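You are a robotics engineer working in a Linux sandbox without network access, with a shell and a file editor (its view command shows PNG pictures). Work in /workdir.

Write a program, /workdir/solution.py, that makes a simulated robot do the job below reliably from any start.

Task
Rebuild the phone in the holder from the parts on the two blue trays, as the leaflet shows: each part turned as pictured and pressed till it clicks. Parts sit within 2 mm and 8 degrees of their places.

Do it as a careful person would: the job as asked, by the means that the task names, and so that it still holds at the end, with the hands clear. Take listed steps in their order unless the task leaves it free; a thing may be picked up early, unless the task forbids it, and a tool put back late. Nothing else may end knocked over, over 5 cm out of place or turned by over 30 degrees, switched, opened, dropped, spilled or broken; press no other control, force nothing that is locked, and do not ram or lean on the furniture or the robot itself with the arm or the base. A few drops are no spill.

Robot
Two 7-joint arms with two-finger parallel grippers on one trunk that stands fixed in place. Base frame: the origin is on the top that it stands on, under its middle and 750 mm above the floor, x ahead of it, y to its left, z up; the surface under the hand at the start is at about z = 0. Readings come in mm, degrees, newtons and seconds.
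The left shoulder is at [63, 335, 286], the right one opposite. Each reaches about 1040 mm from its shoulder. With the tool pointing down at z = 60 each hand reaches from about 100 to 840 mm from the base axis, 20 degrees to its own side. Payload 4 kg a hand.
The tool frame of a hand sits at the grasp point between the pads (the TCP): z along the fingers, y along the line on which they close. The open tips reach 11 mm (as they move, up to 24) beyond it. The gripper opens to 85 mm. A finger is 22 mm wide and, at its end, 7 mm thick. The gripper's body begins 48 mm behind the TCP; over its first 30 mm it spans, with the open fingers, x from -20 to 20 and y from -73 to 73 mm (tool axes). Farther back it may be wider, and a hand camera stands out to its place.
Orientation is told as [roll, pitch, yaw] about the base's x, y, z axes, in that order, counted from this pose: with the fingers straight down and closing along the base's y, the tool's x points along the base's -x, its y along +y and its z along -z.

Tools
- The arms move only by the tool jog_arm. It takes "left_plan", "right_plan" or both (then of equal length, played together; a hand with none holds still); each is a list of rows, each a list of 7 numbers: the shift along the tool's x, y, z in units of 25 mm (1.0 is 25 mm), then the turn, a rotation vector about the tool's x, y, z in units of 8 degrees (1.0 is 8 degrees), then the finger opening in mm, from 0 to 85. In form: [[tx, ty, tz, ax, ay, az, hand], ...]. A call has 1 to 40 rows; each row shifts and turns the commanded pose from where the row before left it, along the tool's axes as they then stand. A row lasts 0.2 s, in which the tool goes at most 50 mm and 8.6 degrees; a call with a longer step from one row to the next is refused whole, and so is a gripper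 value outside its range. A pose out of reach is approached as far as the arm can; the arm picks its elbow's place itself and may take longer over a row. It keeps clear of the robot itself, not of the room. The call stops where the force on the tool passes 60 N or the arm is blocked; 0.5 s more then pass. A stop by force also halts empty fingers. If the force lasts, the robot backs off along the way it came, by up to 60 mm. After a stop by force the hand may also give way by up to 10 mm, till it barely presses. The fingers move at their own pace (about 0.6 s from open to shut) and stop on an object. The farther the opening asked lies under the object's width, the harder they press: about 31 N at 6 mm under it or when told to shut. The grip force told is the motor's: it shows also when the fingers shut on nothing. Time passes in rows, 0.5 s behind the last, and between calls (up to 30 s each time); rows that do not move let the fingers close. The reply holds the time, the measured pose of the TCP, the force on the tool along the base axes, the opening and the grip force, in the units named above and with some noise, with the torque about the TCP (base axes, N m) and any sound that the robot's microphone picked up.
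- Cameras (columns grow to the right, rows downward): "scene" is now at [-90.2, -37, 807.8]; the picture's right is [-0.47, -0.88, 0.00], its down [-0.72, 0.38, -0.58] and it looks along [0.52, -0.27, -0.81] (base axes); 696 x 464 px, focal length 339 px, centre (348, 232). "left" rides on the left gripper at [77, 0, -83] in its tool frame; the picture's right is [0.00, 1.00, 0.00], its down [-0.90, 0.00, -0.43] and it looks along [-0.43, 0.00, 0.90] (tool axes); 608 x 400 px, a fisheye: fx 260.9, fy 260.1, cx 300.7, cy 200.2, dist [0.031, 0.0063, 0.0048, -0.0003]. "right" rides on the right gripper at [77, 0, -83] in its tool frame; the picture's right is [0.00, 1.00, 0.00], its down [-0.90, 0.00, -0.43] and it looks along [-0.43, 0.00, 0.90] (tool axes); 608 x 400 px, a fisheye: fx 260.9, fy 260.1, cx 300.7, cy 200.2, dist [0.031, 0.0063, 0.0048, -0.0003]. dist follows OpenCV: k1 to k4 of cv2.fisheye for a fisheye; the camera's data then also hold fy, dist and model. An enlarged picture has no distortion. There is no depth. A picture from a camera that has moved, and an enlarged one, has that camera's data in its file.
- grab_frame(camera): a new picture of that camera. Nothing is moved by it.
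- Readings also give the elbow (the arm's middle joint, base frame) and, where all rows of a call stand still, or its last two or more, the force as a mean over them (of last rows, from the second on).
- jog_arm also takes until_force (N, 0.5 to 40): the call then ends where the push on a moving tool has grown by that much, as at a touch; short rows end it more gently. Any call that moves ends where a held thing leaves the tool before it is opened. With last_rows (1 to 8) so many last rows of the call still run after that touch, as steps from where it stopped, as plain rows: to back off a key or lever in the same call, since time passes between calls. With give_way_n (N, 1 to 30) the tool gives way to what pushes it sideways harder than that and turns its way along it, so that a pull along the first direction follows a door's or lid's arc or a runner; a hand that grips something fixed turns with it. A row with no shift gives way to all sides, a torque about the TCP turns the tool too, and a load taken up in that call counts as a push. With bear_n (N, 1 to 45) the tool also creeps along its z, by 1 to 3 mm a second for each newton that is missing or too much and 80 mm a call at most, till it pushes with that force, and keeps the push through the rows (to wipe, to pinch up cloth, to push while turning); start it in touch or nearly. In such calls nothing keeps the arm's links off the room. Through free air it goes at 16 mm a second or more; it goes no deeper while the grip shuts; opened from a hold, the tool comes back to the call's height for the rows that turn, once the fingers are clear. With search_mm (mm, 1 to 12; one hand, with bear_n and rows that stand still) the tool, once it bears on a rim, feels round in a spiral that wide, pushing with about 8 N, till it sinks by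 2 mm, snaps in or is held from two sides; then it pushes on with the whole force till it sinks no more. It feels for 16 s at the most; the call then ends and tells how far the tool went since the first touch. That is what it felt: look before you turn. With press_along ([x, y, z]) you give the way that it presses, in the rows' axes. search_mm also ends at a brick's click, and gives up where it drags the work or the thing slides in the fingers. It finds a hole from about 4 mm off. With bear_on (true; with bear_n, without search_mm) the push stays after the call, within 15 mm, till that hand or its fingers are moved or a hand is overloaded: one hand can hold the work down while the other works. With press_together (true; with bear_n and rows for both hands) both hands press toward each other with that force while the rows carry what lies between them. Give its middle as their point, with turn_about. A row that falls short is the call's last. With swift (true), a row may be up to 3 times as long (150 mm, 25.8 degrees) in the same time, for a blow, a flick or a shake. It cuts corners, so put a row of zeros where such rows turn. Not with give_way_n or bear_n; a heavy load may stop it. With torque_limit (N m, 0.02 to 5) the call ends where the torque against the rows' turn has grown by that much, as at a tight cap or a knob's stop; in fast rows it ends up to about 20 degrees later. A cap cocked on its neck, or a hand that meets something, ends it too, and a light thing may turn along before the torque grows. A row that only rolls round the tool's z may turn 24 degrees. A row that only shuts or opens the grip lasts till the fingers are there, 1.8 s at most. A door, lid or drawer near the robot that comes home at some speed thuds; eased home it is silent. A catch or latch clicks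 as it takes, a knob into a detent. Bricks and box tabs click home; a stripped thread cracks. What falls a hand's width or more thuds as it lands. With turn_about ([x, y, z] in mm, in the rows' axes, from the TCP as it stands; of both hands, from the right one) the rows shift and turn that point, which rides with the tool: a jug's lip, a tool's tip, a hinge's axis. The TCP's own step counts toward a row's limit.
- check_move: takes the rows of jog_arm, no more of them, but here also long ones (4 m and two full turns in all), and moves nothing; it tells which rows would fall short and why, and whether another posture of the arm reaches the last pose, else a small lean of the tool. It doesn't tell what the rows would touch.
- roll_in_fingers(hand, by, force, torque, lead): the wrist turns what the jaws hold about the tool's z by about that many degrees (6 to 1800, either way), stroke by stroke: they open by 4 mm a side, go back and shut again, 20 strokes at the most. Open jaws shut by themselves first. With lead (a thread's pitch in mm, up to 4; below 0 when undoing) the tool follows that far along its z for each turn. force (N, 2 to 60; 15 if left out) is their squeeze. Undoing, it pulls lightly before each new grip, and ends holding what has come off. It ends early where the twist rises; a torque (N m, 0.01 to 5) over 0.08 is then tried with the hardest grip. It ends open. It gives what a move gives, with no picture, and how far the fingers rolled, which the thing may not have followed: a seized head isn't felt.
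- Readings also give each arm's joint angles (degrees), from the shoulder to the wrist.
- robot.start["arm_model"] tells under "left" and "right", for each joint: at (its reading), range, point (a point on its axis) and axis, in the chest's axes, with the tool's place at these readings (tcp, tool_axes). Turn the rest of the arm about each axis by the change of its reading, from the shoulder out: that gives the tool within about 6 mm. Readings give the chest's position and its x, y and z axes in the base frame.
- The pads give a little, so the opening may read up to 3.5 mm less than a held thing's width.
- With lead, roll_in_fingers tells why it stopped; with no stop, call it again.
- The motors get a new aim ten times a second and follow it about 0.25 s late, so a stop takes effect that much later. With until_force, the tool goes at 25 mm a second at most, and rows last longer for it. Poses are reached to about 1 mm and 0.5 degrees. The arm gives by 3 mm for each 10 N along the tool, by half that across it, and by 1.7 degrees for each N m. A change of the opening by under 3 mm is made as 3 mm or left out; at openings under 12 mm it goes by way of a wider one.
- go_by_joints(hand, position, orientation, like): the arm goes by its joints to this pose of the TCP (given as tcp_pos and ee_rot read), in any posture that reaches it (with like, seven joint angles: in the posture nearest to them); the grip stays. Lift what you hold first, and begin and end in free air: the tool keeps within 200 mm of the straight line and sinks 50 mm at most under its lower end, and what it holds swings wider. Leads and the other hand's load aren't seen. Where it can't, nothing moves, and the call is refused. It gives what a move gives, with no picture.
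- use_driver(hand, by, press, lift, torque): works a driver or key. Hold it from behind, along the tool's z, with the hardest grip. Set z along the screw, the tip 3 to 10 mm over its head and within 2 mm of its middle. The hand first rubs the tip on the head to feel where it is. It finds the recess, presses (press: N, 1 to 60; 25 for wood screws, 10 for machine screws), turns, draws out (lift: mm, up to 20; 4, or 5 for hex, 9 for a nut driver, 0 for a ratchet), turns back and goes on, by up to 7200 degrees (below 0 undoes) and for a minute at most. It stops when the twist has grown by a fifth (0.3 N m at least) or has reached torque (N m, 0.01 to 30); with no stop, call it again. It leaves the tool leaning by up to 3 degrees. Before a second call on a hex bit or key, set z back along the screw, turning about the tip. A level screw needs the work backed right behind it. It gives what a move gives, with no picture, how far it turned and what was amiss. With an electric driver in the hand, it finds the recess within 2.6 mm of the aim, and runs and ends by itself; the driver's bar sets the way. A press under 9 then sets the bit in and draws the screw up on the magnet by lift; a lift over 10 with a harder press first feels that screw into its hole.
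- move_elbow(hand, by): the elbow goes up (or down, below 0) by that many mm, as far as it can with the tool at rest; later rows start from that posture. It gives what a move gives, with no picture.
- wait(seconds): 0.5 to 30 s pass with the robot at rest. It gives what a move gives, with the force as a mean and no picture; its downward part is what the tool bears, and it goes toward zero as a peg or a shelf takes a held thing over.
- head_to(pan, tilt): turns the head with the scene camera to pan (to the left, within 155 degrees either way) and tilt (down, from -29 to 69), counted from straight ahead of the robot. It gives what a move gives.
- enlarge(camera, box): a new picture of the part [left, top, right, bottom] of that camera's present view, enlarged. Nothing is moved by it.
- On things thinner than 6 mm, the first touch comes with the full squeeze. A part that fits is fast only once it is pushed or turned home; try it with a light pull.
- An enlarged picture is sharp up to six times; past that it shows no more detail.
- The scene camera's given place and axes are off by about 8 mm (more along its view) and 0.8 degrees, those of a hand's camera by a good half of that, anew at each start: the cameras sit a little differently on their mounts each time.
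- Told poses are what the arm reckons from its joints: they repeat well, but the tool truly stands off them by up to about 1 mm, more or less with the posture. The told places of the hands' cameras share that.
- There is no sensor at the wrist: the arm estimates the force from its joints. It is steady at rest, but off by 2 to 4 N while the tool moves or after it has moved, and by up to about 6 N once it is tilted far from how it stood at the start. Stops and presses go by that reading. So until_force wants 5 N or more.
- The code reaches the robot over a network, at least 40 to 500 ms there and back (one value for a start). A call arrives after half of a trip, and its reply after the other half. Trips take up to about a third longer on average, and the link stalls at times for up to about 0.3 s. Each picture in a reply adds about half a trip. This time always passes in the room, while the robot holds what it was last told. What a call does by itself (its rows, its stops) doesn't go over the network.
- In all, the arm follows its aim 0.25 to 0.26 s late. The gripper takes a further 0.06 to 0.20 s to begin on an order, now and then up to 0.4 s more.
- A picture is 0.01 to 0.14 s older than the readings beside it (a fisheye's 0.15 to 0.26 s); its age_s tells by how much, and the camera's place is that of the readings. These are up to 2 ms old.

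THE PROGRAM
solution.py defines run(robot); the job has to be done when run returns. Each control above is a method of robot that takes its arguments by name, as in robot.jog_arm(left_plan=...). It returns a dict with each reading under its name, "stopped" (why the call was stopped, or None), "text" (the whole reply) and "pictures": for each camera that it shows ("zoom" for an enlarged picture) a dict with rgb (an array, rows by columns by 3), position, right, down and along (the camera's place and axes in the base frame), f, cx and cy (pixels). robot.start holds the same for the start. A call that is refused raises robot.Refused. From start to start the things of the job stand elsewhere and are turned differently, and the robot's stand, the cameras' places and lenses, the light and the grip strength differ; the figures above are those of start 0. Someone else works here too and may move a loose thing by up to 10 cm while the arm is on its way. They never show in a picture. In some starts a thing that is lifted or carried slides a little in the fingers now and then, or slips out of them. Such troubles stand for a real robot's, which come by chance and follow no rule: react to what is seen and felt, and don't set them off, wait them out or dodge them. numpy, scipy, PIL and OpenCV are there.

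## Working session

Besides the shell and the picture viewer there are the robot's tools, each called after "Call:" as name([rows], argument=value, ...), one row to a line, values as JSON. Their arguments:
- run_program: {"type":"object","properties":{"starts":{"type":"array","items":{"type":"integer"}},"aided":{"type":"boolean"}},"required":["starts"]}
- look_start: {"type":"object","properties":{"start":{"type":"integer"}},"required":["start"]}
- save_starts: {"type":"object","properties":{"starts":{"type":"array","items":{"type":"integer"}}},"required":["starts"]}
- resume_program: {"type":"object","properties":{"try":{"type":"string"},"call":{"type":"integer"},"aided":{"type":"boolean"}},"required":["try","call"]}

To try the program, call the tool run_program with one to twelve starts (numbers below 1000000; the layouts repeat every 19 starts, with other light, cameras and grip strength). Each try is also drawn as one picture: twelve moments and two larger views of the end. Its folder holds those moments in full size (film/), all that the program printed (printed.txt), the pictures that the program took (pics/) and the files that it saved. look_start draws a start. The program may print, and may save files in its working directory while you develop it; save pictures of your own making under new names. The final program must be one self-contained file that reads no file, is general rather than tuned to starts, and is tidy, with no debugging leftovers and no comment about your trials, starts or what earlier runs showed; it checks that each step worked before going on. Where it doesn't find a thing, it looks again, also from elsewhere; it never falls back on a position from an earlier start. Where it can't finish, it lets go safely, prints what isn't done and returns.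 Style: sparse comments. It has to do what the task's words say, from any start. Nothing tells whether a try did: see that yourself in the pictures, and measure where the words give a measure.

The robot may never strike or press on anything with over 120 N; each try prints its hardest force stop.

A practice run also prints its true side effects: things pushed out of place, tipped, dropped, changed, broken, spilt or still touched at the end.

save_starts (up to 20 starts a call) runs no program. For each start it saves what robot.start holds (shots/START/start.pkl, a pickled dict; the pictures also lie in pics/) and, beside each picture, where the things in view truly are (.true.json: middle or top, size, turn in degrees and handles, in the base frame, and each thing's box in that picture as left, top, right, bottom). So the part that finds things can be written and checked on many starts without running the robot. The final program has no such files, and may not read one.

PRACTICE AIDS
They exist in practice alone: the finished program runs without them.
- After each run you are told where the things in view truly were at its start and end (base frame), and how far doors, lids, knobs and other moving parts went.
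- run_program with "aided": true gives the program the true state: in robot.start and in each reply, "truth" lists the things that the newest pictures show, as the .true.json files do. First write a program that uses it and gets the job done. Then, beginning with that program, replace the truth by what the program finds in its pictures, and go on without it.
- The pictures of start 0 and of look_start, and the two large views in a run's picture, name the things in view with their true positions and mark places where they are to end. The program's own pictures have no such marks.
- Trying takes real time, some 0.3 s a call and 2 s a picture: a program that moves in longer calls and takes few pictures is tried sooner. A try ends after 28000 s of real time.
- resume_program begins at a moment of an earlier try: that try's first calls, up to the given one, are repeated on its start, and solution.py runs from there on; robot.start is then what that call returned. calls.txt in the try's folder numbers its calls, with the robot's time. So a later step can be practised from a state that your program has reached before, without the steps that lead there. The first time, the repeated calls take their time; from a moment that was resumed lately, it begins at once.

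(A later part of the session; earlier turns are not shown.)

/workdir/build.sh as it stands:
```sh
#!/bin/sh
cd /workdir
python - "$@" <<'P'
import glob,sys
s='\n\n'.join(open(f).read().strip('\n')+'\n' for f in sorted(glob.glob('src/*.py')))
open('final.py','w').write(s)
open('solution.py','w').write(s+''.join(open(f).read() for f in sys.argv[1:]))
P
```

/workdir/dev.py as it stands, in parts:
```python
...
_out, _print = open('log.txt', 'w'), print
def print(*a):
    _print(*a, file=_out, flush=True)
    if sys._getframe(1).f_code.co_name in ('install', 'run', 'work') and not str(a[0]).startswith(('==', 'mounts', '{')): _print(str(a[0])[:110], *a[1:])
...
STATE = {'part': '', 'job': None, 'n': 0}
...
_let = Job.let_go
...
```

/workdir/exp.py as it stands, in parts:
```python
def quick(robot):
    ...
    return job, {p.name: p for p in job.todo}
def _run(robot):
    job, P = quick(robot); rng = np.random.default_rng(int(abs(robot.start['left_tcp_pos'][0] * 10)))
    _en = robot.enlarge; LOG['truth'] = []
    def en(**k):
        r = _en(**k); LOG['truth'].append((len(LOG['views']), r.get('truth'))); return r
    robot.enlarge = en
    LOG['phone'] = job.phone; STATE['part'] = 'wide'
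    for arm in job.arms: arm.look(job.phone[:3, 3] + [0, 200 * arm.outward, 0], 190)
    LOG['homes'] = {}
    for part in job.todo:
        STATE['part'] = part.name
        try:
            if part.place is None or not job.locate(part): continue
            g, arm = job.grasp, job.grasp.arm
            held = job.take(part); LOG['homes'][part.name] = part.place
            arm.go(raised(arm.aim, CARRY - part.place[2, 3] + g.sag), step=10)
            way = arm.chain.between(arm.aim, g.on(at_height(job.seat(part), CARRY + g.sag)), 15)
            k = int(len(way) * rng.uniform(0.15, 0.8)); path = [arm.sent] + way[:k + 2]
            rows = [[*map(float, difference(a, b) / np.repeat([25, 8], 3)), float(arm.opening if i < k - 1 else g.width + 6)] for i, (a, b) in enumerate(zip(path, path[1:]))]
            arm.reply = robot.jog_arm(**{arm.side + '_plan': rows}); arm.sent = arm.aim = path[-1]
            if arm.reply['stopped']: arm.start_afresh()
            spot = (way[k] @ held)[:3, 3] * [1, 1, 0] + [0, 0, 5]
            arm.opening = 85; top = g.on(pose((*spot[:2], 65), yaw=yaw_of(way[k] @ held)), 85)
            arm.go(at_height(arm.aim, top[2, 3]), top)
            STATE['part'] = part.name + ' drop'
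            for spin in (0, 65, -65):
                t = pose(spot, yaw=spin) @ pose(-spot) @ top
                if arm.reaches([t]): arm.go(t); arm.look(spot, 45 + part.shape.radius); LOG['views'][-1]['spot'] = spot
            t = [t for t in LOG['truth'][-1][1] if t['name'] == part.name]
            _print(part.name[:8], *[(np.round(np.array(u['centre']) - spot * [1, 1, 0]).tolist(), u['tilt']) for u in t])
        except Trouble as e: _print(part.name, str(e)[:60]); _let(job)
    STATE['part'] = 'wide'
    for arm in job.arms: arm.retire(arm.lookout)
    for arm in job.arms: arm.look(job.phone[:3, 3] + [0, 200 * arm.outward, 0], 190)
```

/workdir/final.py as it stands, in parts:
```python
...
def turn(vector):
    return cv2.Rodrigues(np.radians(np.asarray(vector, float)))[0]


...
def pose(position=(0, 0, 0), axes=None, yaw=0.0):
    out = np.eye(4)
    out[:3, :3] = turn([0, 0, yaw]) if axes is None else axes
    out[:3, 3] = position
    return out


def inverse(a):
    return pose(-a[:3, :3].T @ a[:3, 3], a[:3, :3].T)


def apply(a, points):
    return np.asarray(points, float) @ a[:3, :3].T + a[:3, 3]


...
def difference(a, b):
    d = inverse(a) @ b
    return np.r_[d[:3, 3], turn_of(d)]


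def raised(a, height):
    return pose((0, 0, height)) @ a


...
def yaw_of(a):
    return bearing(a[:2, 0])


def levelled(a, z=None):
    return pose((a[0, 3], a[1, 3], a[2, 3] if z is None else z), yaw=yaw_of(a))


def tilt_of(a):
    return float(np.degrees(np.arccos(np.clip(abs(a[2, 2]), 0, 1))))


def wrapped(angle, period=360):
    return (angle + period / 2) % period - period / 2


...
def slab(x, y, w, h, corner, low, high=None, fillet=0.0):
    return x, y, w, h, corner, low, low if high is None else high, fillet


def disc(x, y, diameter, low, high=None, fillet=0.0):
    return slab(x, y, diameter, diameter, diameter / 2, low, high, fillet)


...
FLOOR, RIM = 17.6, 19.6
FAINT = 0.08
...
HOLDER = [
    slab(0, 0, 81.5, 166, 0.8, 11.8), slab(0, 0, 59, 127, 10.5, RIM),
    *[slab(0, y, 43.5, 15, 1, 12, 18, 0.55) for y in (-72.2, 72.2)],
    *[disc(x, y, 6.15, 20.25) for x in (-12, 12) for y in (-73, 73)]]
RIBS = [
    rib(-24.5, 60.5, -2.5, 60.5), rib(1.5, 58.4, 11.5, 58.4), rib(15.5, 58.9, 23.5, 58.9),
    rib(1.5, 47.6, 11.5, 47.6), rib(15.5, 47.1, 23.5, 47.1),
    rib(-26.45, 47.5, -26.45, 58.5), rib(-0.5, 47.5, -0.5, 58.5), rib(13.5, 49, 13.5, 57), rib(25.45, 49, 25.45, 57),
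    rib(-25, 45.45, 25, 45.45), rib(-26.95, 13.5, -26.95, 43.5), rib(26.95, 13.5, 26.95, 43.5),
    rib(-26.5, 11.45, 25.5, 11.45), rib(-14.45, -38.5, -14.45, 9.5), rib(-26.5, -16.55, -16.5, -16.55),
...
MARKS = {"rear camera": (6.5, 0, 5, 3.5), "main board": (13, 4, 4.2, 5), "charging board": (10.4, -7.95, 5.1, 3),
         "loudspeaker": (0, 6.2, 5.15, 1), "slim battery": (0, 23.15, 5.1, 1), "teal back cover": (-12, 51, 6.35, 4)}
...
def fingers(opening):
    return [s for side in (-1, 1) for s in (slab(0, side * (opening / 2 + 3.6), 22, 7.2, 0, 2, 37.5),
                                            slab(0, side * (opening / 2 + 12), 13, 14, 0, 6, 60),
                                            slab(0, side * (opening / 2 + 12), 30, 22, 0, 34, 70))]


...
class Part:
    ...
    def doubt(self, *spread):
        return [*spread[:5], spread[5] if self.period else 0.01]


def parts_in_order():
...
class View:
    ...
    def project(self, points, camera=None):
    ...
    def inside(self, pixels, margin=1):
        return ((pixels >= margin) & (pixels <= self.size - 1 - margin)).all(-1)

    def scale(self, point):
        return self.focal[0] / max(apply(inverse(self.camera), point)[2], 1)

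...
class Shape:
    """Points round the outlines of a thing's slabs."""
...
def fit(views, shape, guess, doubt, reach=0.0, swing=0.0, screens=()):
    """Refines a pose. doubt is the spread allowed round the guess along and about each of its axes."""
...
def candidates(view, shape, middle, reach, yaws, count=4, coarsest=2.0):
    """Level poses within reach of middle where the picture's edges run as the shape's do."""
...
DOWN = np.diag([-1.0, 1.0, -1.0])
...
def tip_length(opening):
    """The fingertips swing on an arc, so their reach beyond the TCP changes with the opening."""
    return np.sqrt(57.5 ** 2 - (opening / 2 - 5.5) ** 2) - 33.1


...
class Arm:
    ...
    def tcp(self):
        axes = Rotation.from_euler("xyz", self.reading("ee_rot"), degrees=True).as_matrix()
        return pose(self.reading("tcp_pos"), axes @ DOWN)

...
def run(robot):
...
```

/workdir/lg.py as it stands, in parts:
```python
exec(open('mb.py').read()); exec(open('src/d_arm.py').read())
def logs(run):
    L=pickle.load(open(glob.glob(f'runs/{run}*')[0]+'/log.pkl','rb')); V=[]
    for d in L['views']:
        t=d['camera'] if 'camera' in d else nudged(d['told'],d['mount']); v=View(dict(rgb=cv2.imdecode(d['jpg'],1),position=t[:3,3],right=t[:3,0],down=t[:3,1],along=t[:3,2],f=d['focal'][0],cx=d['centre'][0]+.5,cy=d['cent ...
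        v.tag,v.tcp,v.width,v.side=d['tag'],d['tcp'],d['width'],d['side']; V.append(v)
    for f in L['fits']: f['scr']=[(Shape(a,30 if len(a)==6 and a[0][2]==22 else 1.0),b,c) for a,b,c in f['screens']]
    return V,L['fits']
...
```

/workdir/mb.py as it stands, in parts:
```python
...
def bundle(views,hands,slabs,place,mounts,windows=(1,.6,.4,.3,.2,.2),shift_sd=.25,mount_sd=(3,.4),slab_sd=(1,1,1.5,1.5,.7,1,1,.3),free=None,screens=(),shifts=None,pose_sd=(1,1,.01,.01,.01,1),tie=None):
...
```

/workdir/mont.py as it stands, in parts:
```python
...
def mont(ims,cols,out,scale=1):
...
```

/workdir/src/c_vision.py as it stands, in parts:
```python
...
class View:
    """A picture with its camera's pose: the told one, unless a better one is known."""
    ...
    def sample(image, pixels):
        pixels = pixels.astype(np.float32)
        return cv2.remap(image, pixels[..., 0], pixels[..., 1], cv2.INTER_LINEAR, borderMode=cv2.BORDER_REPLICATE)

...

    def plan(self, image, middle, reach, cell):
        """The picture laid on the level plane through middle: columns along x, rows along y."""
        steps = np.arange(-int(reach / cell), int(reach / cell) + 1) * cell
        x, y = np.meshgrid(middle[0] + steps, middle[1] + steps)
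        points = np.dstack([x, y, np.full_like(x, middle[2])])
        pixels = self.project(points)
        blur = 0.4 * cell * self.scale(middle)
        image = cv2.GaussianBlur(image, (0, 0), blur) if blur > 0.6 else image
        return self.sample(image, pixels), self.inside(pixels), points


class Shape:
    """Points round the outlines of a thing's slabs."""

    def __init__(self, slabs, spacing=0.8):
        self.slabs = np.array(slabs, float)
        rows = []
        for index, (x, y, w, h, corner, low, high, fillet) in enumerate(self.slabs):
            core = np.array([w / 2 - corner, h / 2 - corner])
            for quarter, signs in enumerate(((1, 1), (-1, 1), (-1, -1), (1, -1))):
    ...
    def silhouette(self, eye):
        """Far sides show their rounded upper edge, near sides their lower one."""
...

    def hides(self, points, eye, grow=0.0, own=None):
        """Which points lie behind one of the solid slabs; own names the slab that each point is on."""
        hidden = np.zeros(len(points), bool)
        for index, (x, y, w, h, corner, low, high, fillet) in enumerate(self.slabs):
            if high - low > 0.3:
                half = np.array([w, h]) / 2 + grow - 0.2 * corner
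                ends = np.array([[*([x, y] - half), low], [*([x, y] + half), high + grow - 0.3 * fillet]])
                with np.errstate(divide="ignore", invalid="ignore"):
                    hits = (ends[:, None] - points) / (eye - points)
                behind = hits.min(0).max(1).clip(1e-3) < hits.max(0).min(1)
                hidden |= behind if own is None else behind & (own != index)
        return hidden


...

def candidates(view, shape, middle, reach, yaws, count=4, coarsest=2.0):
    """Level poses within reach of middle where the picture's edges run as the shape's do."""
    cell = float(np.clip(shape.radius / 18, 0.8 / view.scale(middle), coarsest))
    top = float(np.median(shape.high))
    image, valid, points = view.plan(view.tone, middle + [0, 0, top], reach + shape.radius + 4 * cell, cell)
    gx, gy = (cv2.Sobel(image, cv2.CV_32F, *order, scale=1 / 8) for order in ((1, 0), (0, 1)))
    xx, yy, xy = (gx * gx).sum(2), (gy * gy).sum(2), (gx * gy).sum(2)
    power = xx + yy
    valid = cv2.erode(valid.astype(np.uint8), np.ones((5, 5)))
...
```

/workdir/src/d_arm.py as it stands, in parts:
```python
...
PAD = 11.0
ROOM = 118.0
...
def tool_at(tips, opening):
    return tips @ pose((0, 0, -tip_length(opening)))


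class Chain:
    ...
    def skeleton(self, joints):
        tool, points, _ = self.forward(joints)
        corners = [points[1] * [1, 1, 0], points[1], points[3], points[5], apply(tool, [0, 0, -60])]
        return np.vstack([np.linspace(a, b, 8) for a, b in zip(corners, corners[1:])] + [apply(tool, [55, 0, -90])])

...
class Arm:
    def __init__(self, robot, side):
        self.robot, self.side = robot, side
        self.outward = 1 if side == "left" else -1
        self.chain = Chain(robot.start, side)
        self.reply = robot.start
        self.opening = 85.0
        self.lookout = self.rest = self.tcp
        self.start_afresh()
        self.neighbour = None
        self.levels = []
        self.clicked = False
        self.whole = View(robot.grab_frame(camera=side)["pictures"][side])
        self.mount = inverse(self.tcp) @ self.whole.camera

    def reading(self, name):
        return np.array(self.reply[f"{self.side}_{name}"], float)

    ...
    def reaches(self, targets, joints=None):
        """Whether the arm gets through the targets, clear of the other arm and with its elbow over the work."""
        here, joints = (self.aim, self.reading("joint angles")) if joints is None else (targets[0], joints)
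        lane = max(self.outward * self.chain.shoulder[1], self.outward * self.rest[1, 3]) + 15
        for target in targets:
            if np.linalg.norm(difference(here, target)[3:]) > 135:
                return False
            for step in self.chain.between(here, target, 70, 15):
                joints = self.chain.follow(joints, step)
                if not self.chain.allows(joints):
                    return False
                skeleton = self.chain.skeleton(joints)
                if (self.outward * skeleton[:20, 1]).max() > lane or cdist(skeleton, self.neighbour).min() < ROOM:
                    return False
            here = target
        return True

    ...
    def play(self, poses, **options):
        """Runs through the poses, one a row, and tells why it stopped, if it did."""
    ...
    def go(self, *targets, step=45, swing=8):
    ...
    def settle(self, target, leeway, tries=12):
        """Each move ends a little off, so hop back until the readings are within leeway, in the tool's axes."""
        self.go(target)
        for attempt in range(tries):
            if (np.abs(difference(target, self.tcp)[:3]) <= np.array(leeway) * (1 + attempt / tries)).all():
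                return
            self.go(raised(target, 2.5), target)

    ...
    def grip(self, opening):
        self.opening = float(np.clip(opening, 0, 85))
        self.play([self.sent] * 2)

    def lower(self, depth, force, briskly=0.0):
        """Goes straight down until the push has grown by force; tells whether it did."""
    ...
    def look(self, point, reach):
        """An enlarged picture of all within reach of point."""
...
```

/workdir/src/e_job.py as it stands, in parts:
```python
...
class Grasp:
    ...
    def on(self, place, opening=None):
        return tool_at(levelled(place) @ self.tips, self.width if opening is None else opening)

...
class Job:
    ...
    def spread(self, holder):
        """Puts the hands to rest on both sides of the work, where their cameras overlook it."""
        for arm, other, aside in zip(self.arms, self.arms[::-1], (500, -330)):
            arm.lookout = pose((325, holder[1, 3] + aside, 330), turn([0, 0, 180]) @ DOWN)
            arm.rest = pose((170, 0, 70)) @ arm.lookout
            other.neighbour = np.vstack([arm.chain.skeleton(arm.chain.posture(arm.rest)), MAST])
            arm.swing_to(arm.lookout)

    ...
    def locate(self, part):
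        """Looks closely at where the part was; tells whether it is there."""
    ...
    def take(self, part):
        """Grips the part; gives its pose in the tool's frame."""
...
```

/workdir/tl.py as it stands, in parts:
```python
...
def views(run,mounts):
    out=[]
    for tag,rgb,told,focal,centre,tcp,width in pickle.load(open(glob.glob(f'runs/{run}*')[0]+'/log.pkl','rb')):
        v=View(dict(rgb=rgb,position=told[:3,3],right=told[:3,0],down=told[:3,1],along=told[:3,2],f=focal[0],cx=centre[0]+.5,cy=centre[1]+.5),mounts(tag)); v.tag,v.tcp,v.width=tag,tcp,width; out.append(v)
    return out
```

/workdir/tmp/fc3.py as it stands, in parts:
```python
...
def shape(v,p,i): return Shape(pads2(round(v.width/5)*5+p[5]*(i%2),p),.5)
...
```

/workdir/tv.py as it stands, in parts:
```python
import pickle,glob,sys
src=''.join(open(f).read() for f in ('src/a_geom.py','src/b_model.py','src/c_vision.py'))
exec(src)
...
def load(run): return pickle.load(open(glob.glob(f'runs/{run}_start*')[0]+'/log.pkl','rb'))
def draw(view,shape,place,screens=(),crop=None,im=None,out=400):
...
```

View /workdir/tmp/a.png

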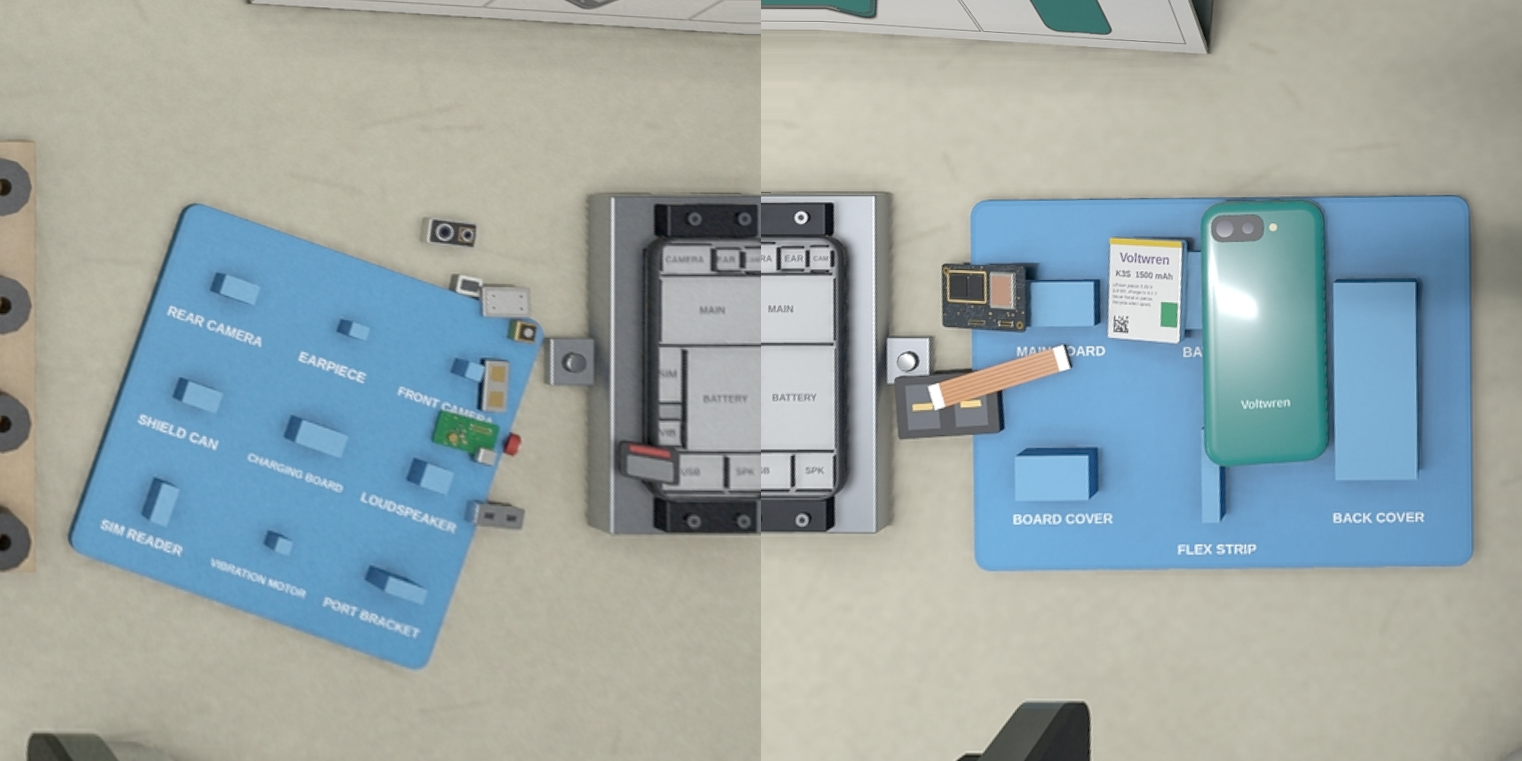

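```bash
cd /workdir && cat > tmp/homes.py <<'P'
import json,numpy as np,collections
H=collections.defaultdict(list); S={}
small=('rear camera','earpiece','front camera','shield can','charging board','loudspeaker','sim reader','vibration motor','port bracket')
large=('main board','slim battery','flex strip','board cover','teal back cover')
for k in range(19):
    T={}
    for c in ('scene','left','right'):
        for t in json.load(open(f'shots/{k}/pics/000_{c}.true.json'))['things']: T[t['name']]=t
    for tr,names in (('small blue kitting tray',small),('large blue kitting tray',large)):
        if tr not in T: continue
        t=T[tr]; S[tr]=t['size']; a=np.radians(t['yaw']); R=np.array([[np.cos(a),np.sin(a)],[-np.sin(a),np.cos(a)]])
        for n in names:
            if n in T: H[n].append(np.r_[R@(np.array(T[n]['centre'][:2])-t['centre'][:2]),T[n]['yaw']-t['yaw']])
print(S)
for n,h in H.items(): print(n,len(h),np.mean(h,0).round(1),np.std(h,0).round(1))
P
python tmp/homes.py; cat > tmp/tab.py <<'P'
exec(open('lg.py').read().split("if __name__")[0])
np.set_printoptions(precision=1,suppress=True,linewidth=200)
V,F=logs('029_start5'); L=pickle.load(open('runs/029_start5/log.pkl','rb'))
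ph=L['phone']; tab=apply(ph,[52,0,4])
W=[v for v in V if v.inside(v.project(tab),70) and v.scale(tab)>2.5 and 'drop' in v.tag and 'main' in v.tag]
print(len(W))
ims=[]
for v in W:
    p=v.project(tab).astype(int); c=v.rgb[max(p[1]-70,0):p[1]+70,max(p[0]-70,0):p[0]+70,::-1]
    v.told=v.camera
sl=[slab(0, 0, 81.5, 166, 0.8, 11.8),slab(0, 0, 59, 127, 10.5, RIM),slab(52.5,0,24,24,0,0,3),disc(53,0,11,3,7,1)]
free=np.ones((4,8)); free[:2]=0; free[2:,5]=0
s,p,m,sh=bundle(W,[0]*len(W),sl,fit(W,Shape(HOLDER+RIBS),ph,[3,3,3,.3,.3,1],3,1).place,np.zeros((2,6)),windows=(2,1.5,1,.6,.4,.3),free=free,slab_sd=(2,1,3,3,.7,2,3,.5),mount_sd=(.3,.05))
for v in W: ims.append(draw(v,Shape(s[2:],.8),p,[],out=400))
mont(ims,3,'tmp/a.png')
P
python tmp/tab.py
```

```text
{'large blue kitting tray': [250.0, 186.0, 18.0], 'small blue kitting tray': [190.0, 186.0, 17.0]}
main board 3 [-79.7  42.3   0. ] [0.3 0.4 0. ]
slim battery 3 [-2.6 48.   0. ] [0.1 0.3 0. ]
flex strip 3 [ -2.7 -41.8   0. ] [0.9 0.2 0. ]
board cover 3 [-79.8 -41.8   0. ] [0.2 0.2 0. ]
teal back cover 3 [78.2  4.1  0. ] [0.5 0.4 0. ]
rear camera 1 [-61.3  59.    0. ] [0. 0. 0.]
earpiece 1 [ 0.5 57.8  0. ] [0. 0. 0.]
front camera 1 [60.6 57.3  0. ] [0. 0. 0.]
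shield can 1 [-62.3   2.6   0. ] [0. 0. 0.]
charging board 1 [0. 0. 0.] [0. 0. 0.]
loudspeaker 1 [59.9  1.8  0. ] [0. 0. 0.]
sim reader 1 [-62.1 -53.4   0. ] [0. 0. 0.]
vibration motor 1 [  0.2 -53.7   0. ] [0. 0. 0.]
port bracket 1 [ 60.2 -54.2   0. ] [0. 0. 0.]
3
[  0.   -0.   81.5 166.    0.8  11.8  11.8   0. ] n 1235 share 0.65 rms 0.215
[ -0.   -0.   59.  127.   10.5  19.6  19.6   0. ] n 889 share 0.58 rms 0.225
[53.3 -0.1 20.7 20.4  0.   0.   5.3  0. ] n 480 share 0.74 rms 0.157
[53.7  0.6 10.  10.   5.   3.   7.9  1. ] n 99 share 0.80 rms 0.187
```

View /workdir/tmp/a.png

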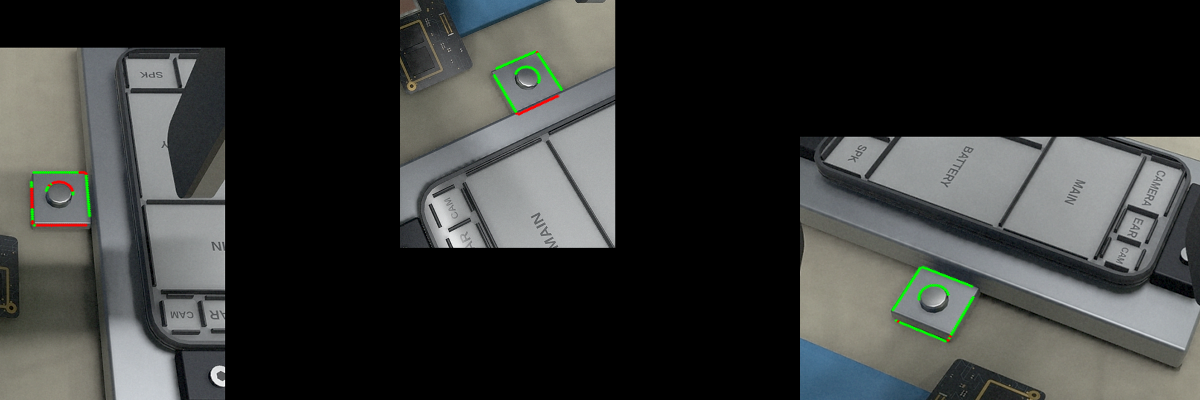

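```bash
cd /workdir && cat > tmp/homes2.py <<'P'
exec(open('lg.py').read().split("if __name__")[0])
import json
np.set_printoptions(precision=1,suppress=True,linewidth=200)
small={'rear camera':(-61.5,59),'earpiece':(0,58),'front camera':(60.5,57.5),'shield can':(-62,2.5),'charging board':(0,0),'loudspeaker':(60,2),'sim reader':(-62,-53.5),'vibration motor':(0,-54),'port bracket':(60,-54)}
large={'main board':(-79.7,42.3),'slim battery':(-2.6,48),'flex strip':(-2.7,-41.8),'board cover':(-79.8,-41.8),'teal back cover':(78.2,4.1)}
for G in (small,large):
    out=[]
    for k in range(19):
        T={}
        for c in ('scene','left','right'):
            for t in json.load(open(f'shots/{k}/pics/000_{c}.true.json'))['things']: T[t['name']]=t
        a=np.array([complex(*G[n]) for n in G]); b=np.array([complex(*T[n]['centre'][:2]) for n in G])
        r=((b-b.mean())*np.conj(a-a.mean())).sum(); r/=abs(r); out.append((b-b.mean())/r+a.mean())
    out=np.array(out)
    for n,m,s in zip(G,out.mean(0),out.std(0)): print(n,np.round(m,1),s.round(1))
P=parts_in_order(); P={p.name:p for p in P}
for run,y in(('029_start5',0),('029_start7',0)):
  V,F=logs(run)
  for G,size,v0,v in ((small,190,V[2],V[-2]),(large,250,V[3],V[-1])):
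    sl=[slab(0,0,size,186,8,0,5.4,1)]+[slab(*G[n],*(.7*2*np.abs(P[n].shape.xy).max(0)),0,5.4,13+(4 if n in('board cover','port bracket') else 3 if n=='flex strip' else 0)) for n in G]
    S=Shape(sl,1.5); mid=np.array([280,(v.camera[1,3]+(-300 if v.side=='left' else 130)),0.])
    sc,pl=candidates(v,S,mid,120,np.arange(-130,-50,2),1)[0]
    pl=fit([v],S,pl,[5,5,1,.3,.3,3],3,2).place; v.told=v.camera; print(run,v.tag,sc,pl[:3,3],yaw_of(pl))
    free=np.ones((len(sl),8)); free[:,5:7]=0; free[0,:2]=0
    if run.endswith('7'): bundle([v],[0],sl,pl,np.zeros((2,6)),windows=(2,1.5,1,.6),free=free,slab_sd=(2,2,4,4,3,2,3,.5),mount_sd=(.3,.05))
P
python tmp/homes2.py
```

```text
rear camera (-61.5+58.4j) 0.3
earpiece (0.4+58j) 0.4
front camera (60.4+57.8j) 0.3
shield can (-61.9+2.4j) 0.4
charging board (0.2+0.3j) 0.4
loudspeaker (60.1+2j) 0.3
sim reader (-62.2-53.5j) 0.4
vibration motor (-0.3-53.9j) 0.4
port bracket (59.8-54j) 0.3
main board (-79.7+42.2j) 0.3
slim battery (-2.7+48.1j) 0.3
flex strip (-2.7-41.9j) 0.3
board cover (-79.8-41.7j) 0.3
teal back cover (78.2+4.1j) 0.3
029_start5 wide _run 0.4242624097443884 [261.2 235.6  -0.6] -109.17979116017408
029_start5 wide _run 0.4222571448942201 [ 288.5 -159.8   -0.3] -89.30163128683863
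029_start7 wide _run 0.4334152423782854 [220.1 132.4  -1.3] -105.4207535730651
[ -0.    0.  190.3 186.2   8.5  -0.    5.4   1.5] n 1480 share 0.98 rms 0.273
[-60.   57.6  12.8   8.9   0.    5.4  13.    0. ] n 82 share 0.99 rms 0.117
[ 2.8 57.6  2.6  5.5  0.   5.4 13.   0. ] n 30 share 0.98 rms 0.224
[63.8 57.5  0.9  6.9  0.   5.4 13.   0. ] n 20 share 0.99 rms 0.117
[-60.    1.1  12.8   8.9   0.    5.4  13.    0. ] n 82 share 0.99 rms 0.061
[ 2.9  1.1 17.8 10.   0.   5.4 13.   0. ] n 108 share 0.99 rms 0.068
[60.   1.5 13.9 10.7  0.   5.4 13.   0. ] n 94 share 0.95 rms 0.558
[-59.8 -57.8   3.7  22.1   0.    5.4  13.    0. ] n 98 share 0.94 rms 0.378
[  3.  -54.    0.9   7.7   0.    5.4  13.    0. ] n 24 share 0.97 rms 0.416
[ 59.9 -55.   19.6   5.8   0.    5.4  17.    0. ] n 96 share 0.87 rms 0.975
029_start7 wide _run 0.4412851055848946 [ 282.9 -290.8   -0.3] -106.4572162462933
[ -0.    0.  250.3 186.    9.3  -0.    5.4   1.1] n 1604 share 0.92 rms 0.414
[-78.9  42.4  33.9  18.9   0.    5.4  13.    0. ] n 208 share 0.72 rms 0.769
[-3.1 46.9 27.  36.3  0.   5.4 13.   0. ] n 248 share 0.99 rms 0.037
[ -3.2 -42.3   7.7  45.7   0.    5.4  16.    0. ] n 208 share 0.98 rms 0.230
[-74.7 -42.7  38.3  21.2   0.    5.4  17.    0. ] n 234 share 0.40 rms 0.812
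[78.8  1.3 40.1 95.5  0.   5.4 13.   0. ] n 538 share 0.99 rms 0.069
```

```bash
cd /workdir && cp -r src src_026 && python - <<'P'
s=open('src/c_vision.py').read()
a=s.index("def candidates(")
s=s[:a]+'''def candidates(views, shape, middle, reach, turns, count=1, depth=0.0, cells=(0.0, 2.0)):
    """Poses within reach of middle where the edges run as the shape's do. Two views tell the height as well."""
    cell = float(np.clip(max(shape.radius / 18, 0.8 / views[0].scale(middle)), *cells))
    top = np.array([0, 0, np.median(shape.high)])
    half = int(shape.radius / cell) + 4
    fields = [view.grain(middle + top, reach + half * cell, cell) for view in views]
    eyes = [view.camera[:3, 3] - middle - top for view in views]
    rises = np.linspace(-depth, depth, 41)
    shifts = np.rint(np.outer(rises, eyes[0][:2] / eyes[0][2] - eyes[-1][:2] / eyes[-1][2]) / cell).astype(int)
    span = np.abs(shifts).max()
    line = np.zeros((2 * span + 1, 2 * span + 1), np.uint8)
    line[span + shifts[:, 1], span + shifts[:, 0]] = 1

    def scores(axes):
        return [cv2.matchTemplate(field, shape.template(axes, eye, top, cell, half), cv2.TM_CCORR)
                for field, eye in zip(fields, eyes)]

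    best = np.full(np.array(fields[0].shape[:2]) - 2 * half, -1.0, np.float32)
    best_turn = np.zeros(best.shape, int)
    for index, axes in enumerate(turns):
        maps = scores(axes)
        score = (maps[0] + cv2.dilate(maps[-1], line)) / 2
        best_turn[score > best] = index
        best = np.maximum(best, score)
    found = []
    for _ in range(count):
        row, column = np.unravel_index(np.argmax(best), best.shape)
        axes = turns[best_turn[row, column]]
        rise = rises[np.argmax(np.pad(scores(axes)[-1], span)[row + span + shifts[:, 1], column + span + shifts[:, 0]])]
        spot = np.r_[(np.array([column, row]) - len(best) // 2) * cell, 0]
        spot += (eyes[0] - spot) * rise / eyes[0][2]
        found.append((float(best[row, column]), pose(middle + top + spot - axes @ top, axes)))
        cv2.circle(best, (int(column), int(row)), half // 3, -1, -1)
    return found


def turns(yaws, steepest=0.0, step=1.0):
    """Each of the yaws at each tilt up to the steepest."""
    steps = np.arange(-int(steepest / step), int(steepest / step) + 1) * step
    tilts = [turn([x, y, 0]) for x in steps for y in steps if np.hypot(x, y) <= steepest]
    return [tilt @ turn([0, 0, yaw]) for tilt in tilts for yaw in yaws]
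'''
a=s.index("    def plan(self, image"); b=s.index("class Shape")
s=s[:a]+'''    def grain(self, middle, reach, cell):
        """How the edges run on the level plane through middle: columns along x, rows along y."""
        steps = np.arange(-int(reach / cell), int(reach / cell) + 1) * cell
        x, y = np.meshgrid(middle[0] + steps, middle[1] + steps)
        pixels = self.project(np.dstack([x, y, np.full_like(x, middle[2])]))
        blur = 0.4 * cell * self.scale(middle)
        image = self.sample(cv2.GaussianBlur(self.tone, (0, 0), blur) if blur > 0.6 else self.tone, pixels)
        gx, gy = (cv2.Sobel(image, cv2.CV_32F, *order, scale=1 / 8) for order in ((1, 0), (0, 1)))
        xx, yy, xy = (gx * gx).sum(2), (gy * gy).sum(2), (gx * gy).sum(2)
        valid = cv2.erode(self.inside(pixels).astype(np.uint8), np.ones((5, 5)))
        weight = valid / (xx + yy + cv2.blur(xx + yy, (7, 7)) + FAINT ** 2)
        return cv2.GaussianBlur((np.dstack([xx - yy, 2 * xy]) * weight[..., None]).astype(np.float32), (0, 0), 0.6)


'''+s[b:]
s=s.replace('''    def hides(self''','''    def template(self, axes, eye, top, cell, half):
        """The outlines as View.grain would show them, turned by axes about the point top."""
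        flatten = np.c_[np.eye(2), -eye[:2] / eye[2]] @ axes
        column, row = (np.rint((self.silhouette(eye @ axes + top) - top) @ flatten.T / cell) + half).astype(int).T
        x, y = flatten[:, :2] @ (self.normal[:, ::-1] * [-1, 1]).T
        grain = np.c_[y * y - x * x, -2 * x * y] / (x * x + y * y + 1e-6)[:, None]
        template = np.zeros((2 * half + 1, 2 * half + 1, 2), np.float32)
        template[row.clip(0, 2 * half), column.clip(0, 2 * half)] = grain
        return template / np.count_nonzero(template.any(2))

    def hides(self''')
open('src/c_vision.py','w').write(s)
P
head -12 tv.py; cat > tmp/drop.py <<'P'
import sys,time
exec(open('lg.py').read().split("if __name__")[0])
np.set_printoptions(precision=1,suppress=True,linewidth=200)
P={p.name:p for p in parts_in_order()}
def cases():
    for run in ('029_start13','029_start5','029_start7'):
        V,F=logs(run); L=pickle.load(open(f'runs/{run}/log.pkl','rb')); TR=dict(L['truth'])
        for n,p in P.items():
            I=[i for i,v in enumerate(V) if v.tag.startswith(n+' drop')]
            if len(I)<2: continue
            t=[t for t in TR[I[-1]] if t['name']==n][0]
            scr=[(Shape(fingers(85),30),V[i].tcp@pose((0,0,tip_length(85)))@pose(axes=DOWN),.8) for i in I]
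            yield run,p,[V[i] for i in I],t,L,scr
if __name__=='__main__':
  rng=np.random.default_rng(0); ims=[]
  for run,p,W,t,L,scr in cases():
    t0=time.time(); W=W[:2]; mid=np.r_[np.array(t['centre'][:2])+rng.uniform(-15,15,2),9]
    size=2*np.abs(p.shape.xy).max(0).min(); steep=min(55,np.degrees(np.arctan(14/size))+8); step=np.clip(200/p.shape.radius,5,13)
    T=turns(np.arange(0,p.period or 1,np.clip(130/p.shape.radius,4,10)),steep,step)
    C=candidates(W,p.shape,mid,30,T,4,11,(.6,2.5)); t1=time.time(); R=[]
    for sc,pl in C:
        s=max((fit(W,p.shape,pl@pose(yaw=f),p.doubt(3,3,3,8,8,6),screens=scr[:2]) for f in ((0,180) if p.name in MARKS else (0,))),key=share); R.append((sc,s))
    R.sort(key=lambda r:-(r[0]+r[1].share)); sc,s=R[0]; c=apply(s.place,[0,0,p.top/2])
    print(run[-2:],f'{p.name[:8]:8}',f"tilt {t['tilt']:2} est {tilt_of(s.place):3.0f} err",c-t['centre'],f"{wrapped(yaw_of(s.place)-t['yaw'],p.period or 1):.0f} sc {sc:.2f} sh {s.share:.2f} |",' '.join(f'{a:.2f}/{b.share:.2f}' for a,b in R[1:3]),len(T),f'{t1-t0:.0f}s {time.time()-t1:.0f}s')
P
python tmp/drop.py
```

```text
import pickle,glob,sys
src=''.join(open(f).read() for f in ('src/a_geom.py','src/b_model.py','src/c_vision.py'))
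exec(src)
from mont import mont
np.set_printoptions(precision=2,suppress=True,linewidth=200)
def load(run): return pickle.load(open(glob.glob(f'runs/{run}_start*')[0]+'/log.pkl','rb'))
def draw(view,shape,place,screens=(),crop=None,im=None,out=400):
    e=Edges(view,shape,place,.4,screens)
    c=view.project(apply(place,[0,0,2])); r=crop or shape.radius*view.scale(place[:3,3])*1.15+10
    k=out/2/r; M=np.array([[k,0,out/2-k*c[0]],[0,k,out/2-k*c[1]]])
    im=cv2.warpAffine(view.rgb[:,:,::-1],M,(out,out),flags=cv2.INTER_CUBIC)
    im=(255*(im/255.)**.7).astype(np.uint8)Traceback (most recent call last):
  File "/workdir/tmp/drop.py", line 20, in <module>
    C=candidates(W,p.shape,mid,30,T,4,11,(.6,2.5)); t1=time.time(); R=[]
  File "<string>", line 439, in candidates
  File "<string>", line 433, in scores
cv2.error: OpenCV(4.12.0) /io/opencv/modules/imgproc/src/templmatch.cpp:1168: error: (-215:Assertion failed) (depth == CV_8U || depth == CV_32F) && type == _templ.type() && _img.dims() <= 2 in function 'matchTemplate'
```

```bash
cd /workdir && sed -i 's|return template / np.count_nonzero(template.any(2))|return template / float(template.any(2).sum())|' src/c_vision.py && python tmp/drop.py
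```

```text
13 earpiece tilt  0 est   1 err [ 1.5 -0.2  1.2] 0 sc 0.45 sh 0.79 | 0.36/0.40 0.33/0.28 1026 8s 0s
13 front ca tilt 90 est  58 err [-17.7  -8.5   3.4] 37 sc 0.35 sh 0.31 | 0.36/0.22 0.34/0.22 513 4s 0s
13 rear cam tilt  0 est   2 err [ 1.1  0.3 -2. ] -180 sc 0.37 sh 0.68 | 0.24/0.23 0.22/0.23 2109 14s 1s
13 main boa tilt  0 est   1 err [ 0.2 -0.8 -1. ] 2 sc 0.39 sh 0.42 | 0.21/0.30 0.20/0.30 5727 30s 1s
13 shield c tilt  0 est   8 err [1.3 1.5 1.3] 2 sc 0.29 sh 0.44 | 0.23/0.31 0.23/0.27 855 6s 0s
t5 earpiece tilt  0 est   1 err [ 0.2  0.2 -1.4] 0 sc 0.32 sh 0.78 | 0.31/0.36 0.32/0.30 1026 8s 0s
t5 front ca tilt  0 est   1 err [-0.3  0.2 -2.2] -0 sc 0.45 sh 0.78 | 0.31/0.49 0.30/0.44 513 4s 0s
t5 rear cam tilt  0 est  13 err [-0.3  1.  -1.4] 4 sc 0.33 sh 0.42 | 0.25/0.26 0.24/0.23 2109 13s 1s
t5 main boa tilt 18 est  15 err [ 0.  -1.1 -1.3] 0 sc 0.34 sh 0.60 | 0.19/0.28 0.18/0.27 5727 24s 1s
t5 shield c tilt  4 est  17 err [ 0.4  0.7 -0.3] -1 sc 0.30 sh 0.39 | 0.26/0.39 0.24/0.37 855 6s 0s
t5 charging tilt  0 est  11 err [ 1.3 -0.3 -3.5] -2 sc 0.40 sh 0.51 | 0.22/0.39 0.21/0.27 1924 11s 1s
t5 loudspea tilt 45 est  43 err [-0.2  0.3 -1. ] 1 sc 0.41 sh 0.71 | 0.31/0.39 0.27/0.35 1620 15s 0s
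t5 vibratio tilt 48 est  45 err [-0.5  0.2 -1.8] -0 sc 0.41 sh 0.87 | 0.32/0.32 0.27/0.33 57 0s 0s
t5 sim read tilt  0 est   2 err [-0.6  0.2 -2.3] 0 sc 0.41 sh 0.84 | 0.24/0.27 0.24/0.27 1140 8s 0s
t5 slim bat tilt 13 est  14 err [ 0.   0.9 -0.9] 1 sc 0.46 sh 0.78 | 0.28/0.34 0.27/0.32 5307 25s 1s
t5 flex str tilt 13 est  12 err [-2.7 -1.4 -4.6] 1 sc 0.45 sh 0.62 | 0.38/0.09 0.40/0.00 12465 52s 0s
t5 port bra tilt 10 est  18 err [-0.3  0.2 -0.2] 0 sc 0.39 sh 0.56 | 0.32/0.30 0.28/0.32 1342 6s 0s
t5 board co tilt  1 est   2 err [-0.3  0.5 -1.9] 0 sc 0.32 sh 0.74 | 0.18/0.25 0.18/0.21 2829 12s 0s
t5 teal bac tilt  7 est   6 err [-2.3 -2.9 -5.2] -179 sc 0.38 sh 0.43 | 0.24/0.45 0.22/0.16 5130 28s 1s
t7 earpiece tilt  0 est   2 err [ 0.  -0.1 -1.6] 0 sc 0.43 sh 0.83 | 0.30/0.36 0.30/0.32 1026 10s 0s
t7 front ca tilt  0 est   2 err [ 0.5  0.4 -2.3] 0 sc 0.44 sh 0.78 | 0.29/0.46 0.33/0.41 513 4s 0s
t7 rear cam tilt  0 est  10 err [ 0.1  0.4 -0.3] 3 sc 0.34 sh 0.44 | 0.25/0.17 0.25/0.16 2109 15s 1s
t7 main boa tilt  0 est   4 err [-0.2 -0.3 -2.3] -1 sc 0.40 sh 0.63 | 0.21/0.24 0.21/0.22 5727 32s 1s
t7 shield c tilt  0 est   8 err [-0.3 -0.  -0.6] 0 sc 0.32 sh 0.59 | 0.28/0.35 0.26/0.34 855 7s 0s
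t7 charging tilt  0 est   3 err [ 2.  -0.8 -0.7] -1 sc 0.37 sh 0.57 | 0.22/0.25 0.23/0.17 1924 13s 1s
t7 loudspea tilt  0 est   2 err [ 0.1  0.3 -1.3] -1 sc 0.42 sh 0.77 | 0.28/0.30 0.29/0.18 1620 14s 1s
t7 vibratio tilt  0 est   2 err [ 0.8 -0.1 -0.9] 0 sc 0.55 sh 0.97 | 0.41/0.40 0.37/0.41 57 1s 0s
t7 sim read tilt 19 est  20 err [ 0.8 -0.3 -1.6] 0 sc 0.42 sh 0.65 | 0.39/0.23 0.37/0.21 1140 9s 0s
t7 slim bat tilt  2 est   4 err [ 0.7  0.5 -0.7] 0 sc 0.38 sh 0.69 | 0.20/0.24 0.21/0.19 5307 26s 1s
t7 flex str tilt  5 est   7 err [ 0.   1.2 -2.8] -1 sc 0.45 sh 0.89 | 0.34/0.41 0.39/0.00 12465 57s 0s
t7 port bra tilt  0 est   3 err [ 0.6  0.4 -0.9] -1 sc 0.40 sh 0.88 | 0.30/0.28 0.30/0.16 1342 10s 0s
t7 board co tilt 16 est  18 err [ 0.4  0.4 -2.1] 0 sc 0.38 sh 0.76 | 0.19/0.40 0.25/0.32 2829 14s 0s
t7 teal bac tilt  3 est   3 err [ 0.  -0.3 -1.3] 0 sc 0.42 sh 0.75 | 0.26/0.34 0.28/0.32 5130 24s 1s
```

```bash
cd /workdir
cp src/c_vision.py tmp/c_vision_new.py; cp src_026/c_vision.py src/c_vision.py
python - <<'P'
s=open('src/d_arm.py').read()
s=s.replace("""                if (self.outward * skeleton[:20, 1]).max() > lane or cdist(skeleton, self.neighbour).min() < ROOM:
                    return False
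""","""                x, y, z = skeleton.T
                if ((self.outward * y[:20]).max() > lane or cdist(skeleton, self.neighbour).min() < ROOM
                        or ((x - 0.4 * z > self.front) & (z < 330)).any()):
                    return False
""")
s=s.replace("        self.neighbour = None\n","        self.neighbour, self.front = None, np.inf\n")
open('src/d_arm.py','w').write(s)
s=open('src/e_job.py').read()
s=s.replace("            arm.rest = pose((170, 0, 70)) @ arm.lookout\n","            arm.rest, arm.front = pose((170, 0, 70)) @ arm.lookout, holder[0, 3] + 95\n")
open('src/e_job.py','w').write(s)
s=open('exp.py').read()
s=s[:s.index("def _run(")]+'''def _run(robot):
    job, P = quick(robot)
    def trial(part, lean, pre):
        job.locate(part); g, arm = job.grasp, job.grasp.arm
        part.place = levelled(part.place, 0); arm.opening = g.width + 7
        axis, width, shift = part.grips[0]; middle, closing = ((0, shift * 1.3), 90) if axis == "x" else ((shift, 0), 0)
        for flip, sign in ((0, 1), (180, 1), (0, -1), (180, -1)):
            tips = pose((*middle, 0), turn([0, 0, closing + flip]) @ DOWN @ turn([0, sign * lean, 0])) @ pose((sign * (PAD - 3), 0, 0))
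            t = tool_at(part.place @ tips, arm.opening); st = raised(t, 60)
            if arm.reaches([st, t]): break
        else: _print(lean, 'no reach'); return
        arm.go(st); corner = lambda: (arm.tips @ pose((-sign * PAD, 0, 0)))[2, 3]
        arm.go(raised(t, 8)); arm.lower(18, 6); z = corner()
        arm.go(raised(arm.aim, 3))
        view = arm.look(apply(part.place, [0, 0, part.top]), part.shape.radius + 12)
        seen = fit([view], part.shape, levelled(part.place, 0), part.doubt(3, 3, 2, 0.5, 0.5, 3), 2.5, 3 if part.period else 0, [arm.screen])
        part.place = levelled(seen.place, z)
        t = raised(tool_at(part.place @ tips, width), 3 * np.sin(np.radians(lean)))
        arm.settle(raised(t, 2.5), (2, .4, 2)); arm.play([raised(t, -pre)] * 3); c = corner() - z + tip_length(arm.width) - tip_length(width)
        arm.grip(width - 4)
        w0 = arm.width, float(arm.reading('gripper_force')); held = inverse(arm.tcp) @ part.place; s = ''
        try:
            arm.go(raised(arm.aim, 12), step=4)
            arm.go(pose((0, 40, 0)) @ arm.aim, arm.aim, step=15)
            v = arm.look(apply(part.place, [0, 0, 14]), part.shape.radius + 22)
            s = fit([v], part.shape, arm.tcp @ held, part.doubt(1, 1, 1.2, 6, 6, 3), 3, 4, [arm.screen]); s = difference(arm.tcp @ held, s.place).round(1), round(s.share, 2)
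        except Trouble as e: print(e)
        _print(part.name[:6], sign * lean, f'c {c:.1f}', w0, 'carried', arm.width, arm.reading('gripper_force'), *s)
        arm.lower(18, 6); arm.grip(g.width + 8); arm.go(raised(arm.aim, 50)); part.place = levelled(part.place, 0)
    for name, spot in (('main board', (390, -160)), ('shield can', (380, 90)), ('charging board', (365, 170)), ('flex strip', (175, -110))):
        part = P[name]; STATE['part'] = name
        try:
            job.locate(part); g, arm = job.grasp, job.grasp.arm
            held = job.take(part); goal = pose((*spot, 0), yaw=-90)
            arm.go(raised(arm.aim, 20)); arm.go(g.on(raised(goal, 33))); arm.lower(44, 6, 26); arm.grip(g.width + 6); arm.go(raised(arm.aim, 15))
            part.place = goal
            for lean, pre in ((20, 0.5), (20, -0.5), (10, 0.5), (20, 2)): trial(part, lean, pre)
        except Trouble as e: _print(name, e); _let(job)
'''
open('exp.py','w').write(s)
P
./build.sh dev.py exp.py; cp tmp/c_vision_new.py src/c_vision.py
```

```text
(no output)
```

Call:
run_program(starts=[13], aided=true)

```text
start 13: the program ran to its end; ended at 565 s after 330 calls; force stops 0; side effects: none; picture: runs/030_start13/film.png
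truly, at the start (base frame, mm): rear camera middle [243.0, 179.0, 16.0], turned -66.0 degrees; earpiece middle [267.0, 122.0, 15.0], turned -66.0 degrees; front camera middle [291.0, 67.0, 16.0], turned -66.0 degrees; main board middle [286.0, -211.0, 15.0], turned -72.0 degrees; shield can middle [191.0, 157.0, 14.0], turned -66.0 degrees; charging board middle [214.0, 99.0, 16.0], turned -66.0 degrees; loudspeaker middle [240.0, 45.0, 16.0], turned -66.0 degrees; sim reader middle [140.0, 134.0, 15.0], turned -66.0 degrees; vibration motor middle [165.0, 77.0, 15.0], turned -66.0 degrees; slim battery middle [316.0, -283.0, 16.0], turned -72.0 degrees; flex strip middle [230.0, -311.0, 15.0], turned -72.0 degrees; board cover middle [206.0, -237.0, 15.0], turned -72.0 degrees; port bracket middle [189.0, 22.0, 15.0], turned -66.0 degrees; teal back cover middle [299.0, -373.0, 16.0], turned -72.0 degrees; phone leaflet middle [562.0, -73.0, 133.0], turned -88.0 degrees; small blue kitting tray middle [214.0, 99.0, 8.0], turned -66.0 degrees
truly, at the end (base frame, mm): rear camera middle [243.0, 179.0, 16.0], turned -66.0 degrees; earpiece middle [267.0, 122.0, 15.0], turned -66.0 degrees; front camera middle [291.0, 67.0, 16.0], turned -66.0 degrees; main board middle [390.0, -160.0, 2.0], turned -89.0 degrees; shield can middle [380.0, 90.0, 1.0], turned -89.0 degrees; charging board middle [362.0, 170.0, 3.0], turned -90.0 degrees; loudspeaker middle [240.0, 45.0, 16.0], turned -66.0 degrees; sim reader middle [140.0, 134.0, 15.0], turned -66.0 degrees; vibration motor middle [165.0, 77.0, 15.0], turned -66.0 degrees; slim battery middle [316.0, -283.0, 16.0], turned -72.0 degrees; flex strip middle [176.0, -117.0, 2.0], turned -88.0 degrees; board cover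 middle [206.0, -237.0, 15.0], turned -72.0 degrees; port bracket middle [189.0, 22.0, 15.0], turned -66.0 degrees; teal back cover middle [299.0, -373.0, 16.0], turned -72.0 degrees; large blue kitting tray middle [271.0, -301.0, 9.0], turned -72.0 degrees; small blue kitting tray middle [214.0, 99.0, 8.0], turned -66.0 degrees
main b 20 c -0.6 (51.9, 17.2) carried 51.9 17.1 [ 0.5 -0.2 -0.3 -0.1 -0.4  0.1] 0.74
main b 20 c 0.3 (51.6, 17.9) carried 51.6 17.8 [-0.  -0.1 -0.6 -0.2 -0.4  0.1] 0.75
main b 10 c -0.9 (51.9, 16.8) carried 51.9 17.1 [-0.1 -0.9 -0.5 -0.2 -0.2  0.1] 0.71
main b 20 c -1.5 (51.9, 17.5) carried 51.9 17.1 [ 0.4  0.2 -0.3 -0.  -0.3 -0. ] 0.77
shield 20 c -0.3 (24.1, 17.7) carried 24.1 18.0 [ 0.1 -0.8  0.5 -3.9 -0.9  0.1] 0.83
shield 20 c 0.1 (24.1, 17.6) carried 24.1 17.3 [-0.2 -0.1 -0.1 -3.6  0.1  0.1] 0.87
shield 10 c -0.5 (24.1, 18.6) carried 24.1 18.2 [ 0.1 -0.5  0.4 -0.8  1.2  0.2] 0.86
shield 20 c -0.6 (24.1, 18.0) carried 24.1 17.7 [-1.4 -0.4  0.3 -3.8  0.7 -0. ] 0.86
chargi 20 c -0.7 (30.4, 17.4) carried 30.4 17.0 [-0.1 -0.4 -0.7  0.6 -0.3 -0.3] 0.68
chargi 20 c 0.3 (30.4, 17.9) carried 30.4 18.2 [-0.4  0.  -0.7 -0.2 -1.3  0.5] 0.68
chargi 10 c -0.6 (30.4, 18.1) carried 30.4 17.5 [-0.5 -0.1  1.3  3.1 -1.   0.1] 0.64
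chargi 20 c -0.7 (30.4, 16.5) carried 30.4 16.0 [-0.3 -0.3  0.7  0.7 -4.7  2.2] 0.69
flex s -20 c -0.0 (11.9, 18.5) carried 11.9 18.6 [ 0.  -0.7 -1.3  0.2 -0.6 -0.2] 0.75
flex s -20 c 0.6 (11.9, 18.8) carried 11.9 19.1 [ 0.1 -0.5 -1.4  0.3 -0.8 -0.2] 0.75
flex s 10 c -0.3 (8.4, 0.0) carried 8.4 0.1 [-1.9  1.6 -1.7 -1.  -2.7 -6.2] 0.26
flex s -20 c -0.2 (11.9, 19.2) carried 11.9 19.7 [ 0.4 -0.8 -1.5  0.1  0.5 -0.3] 0.77
times None
```

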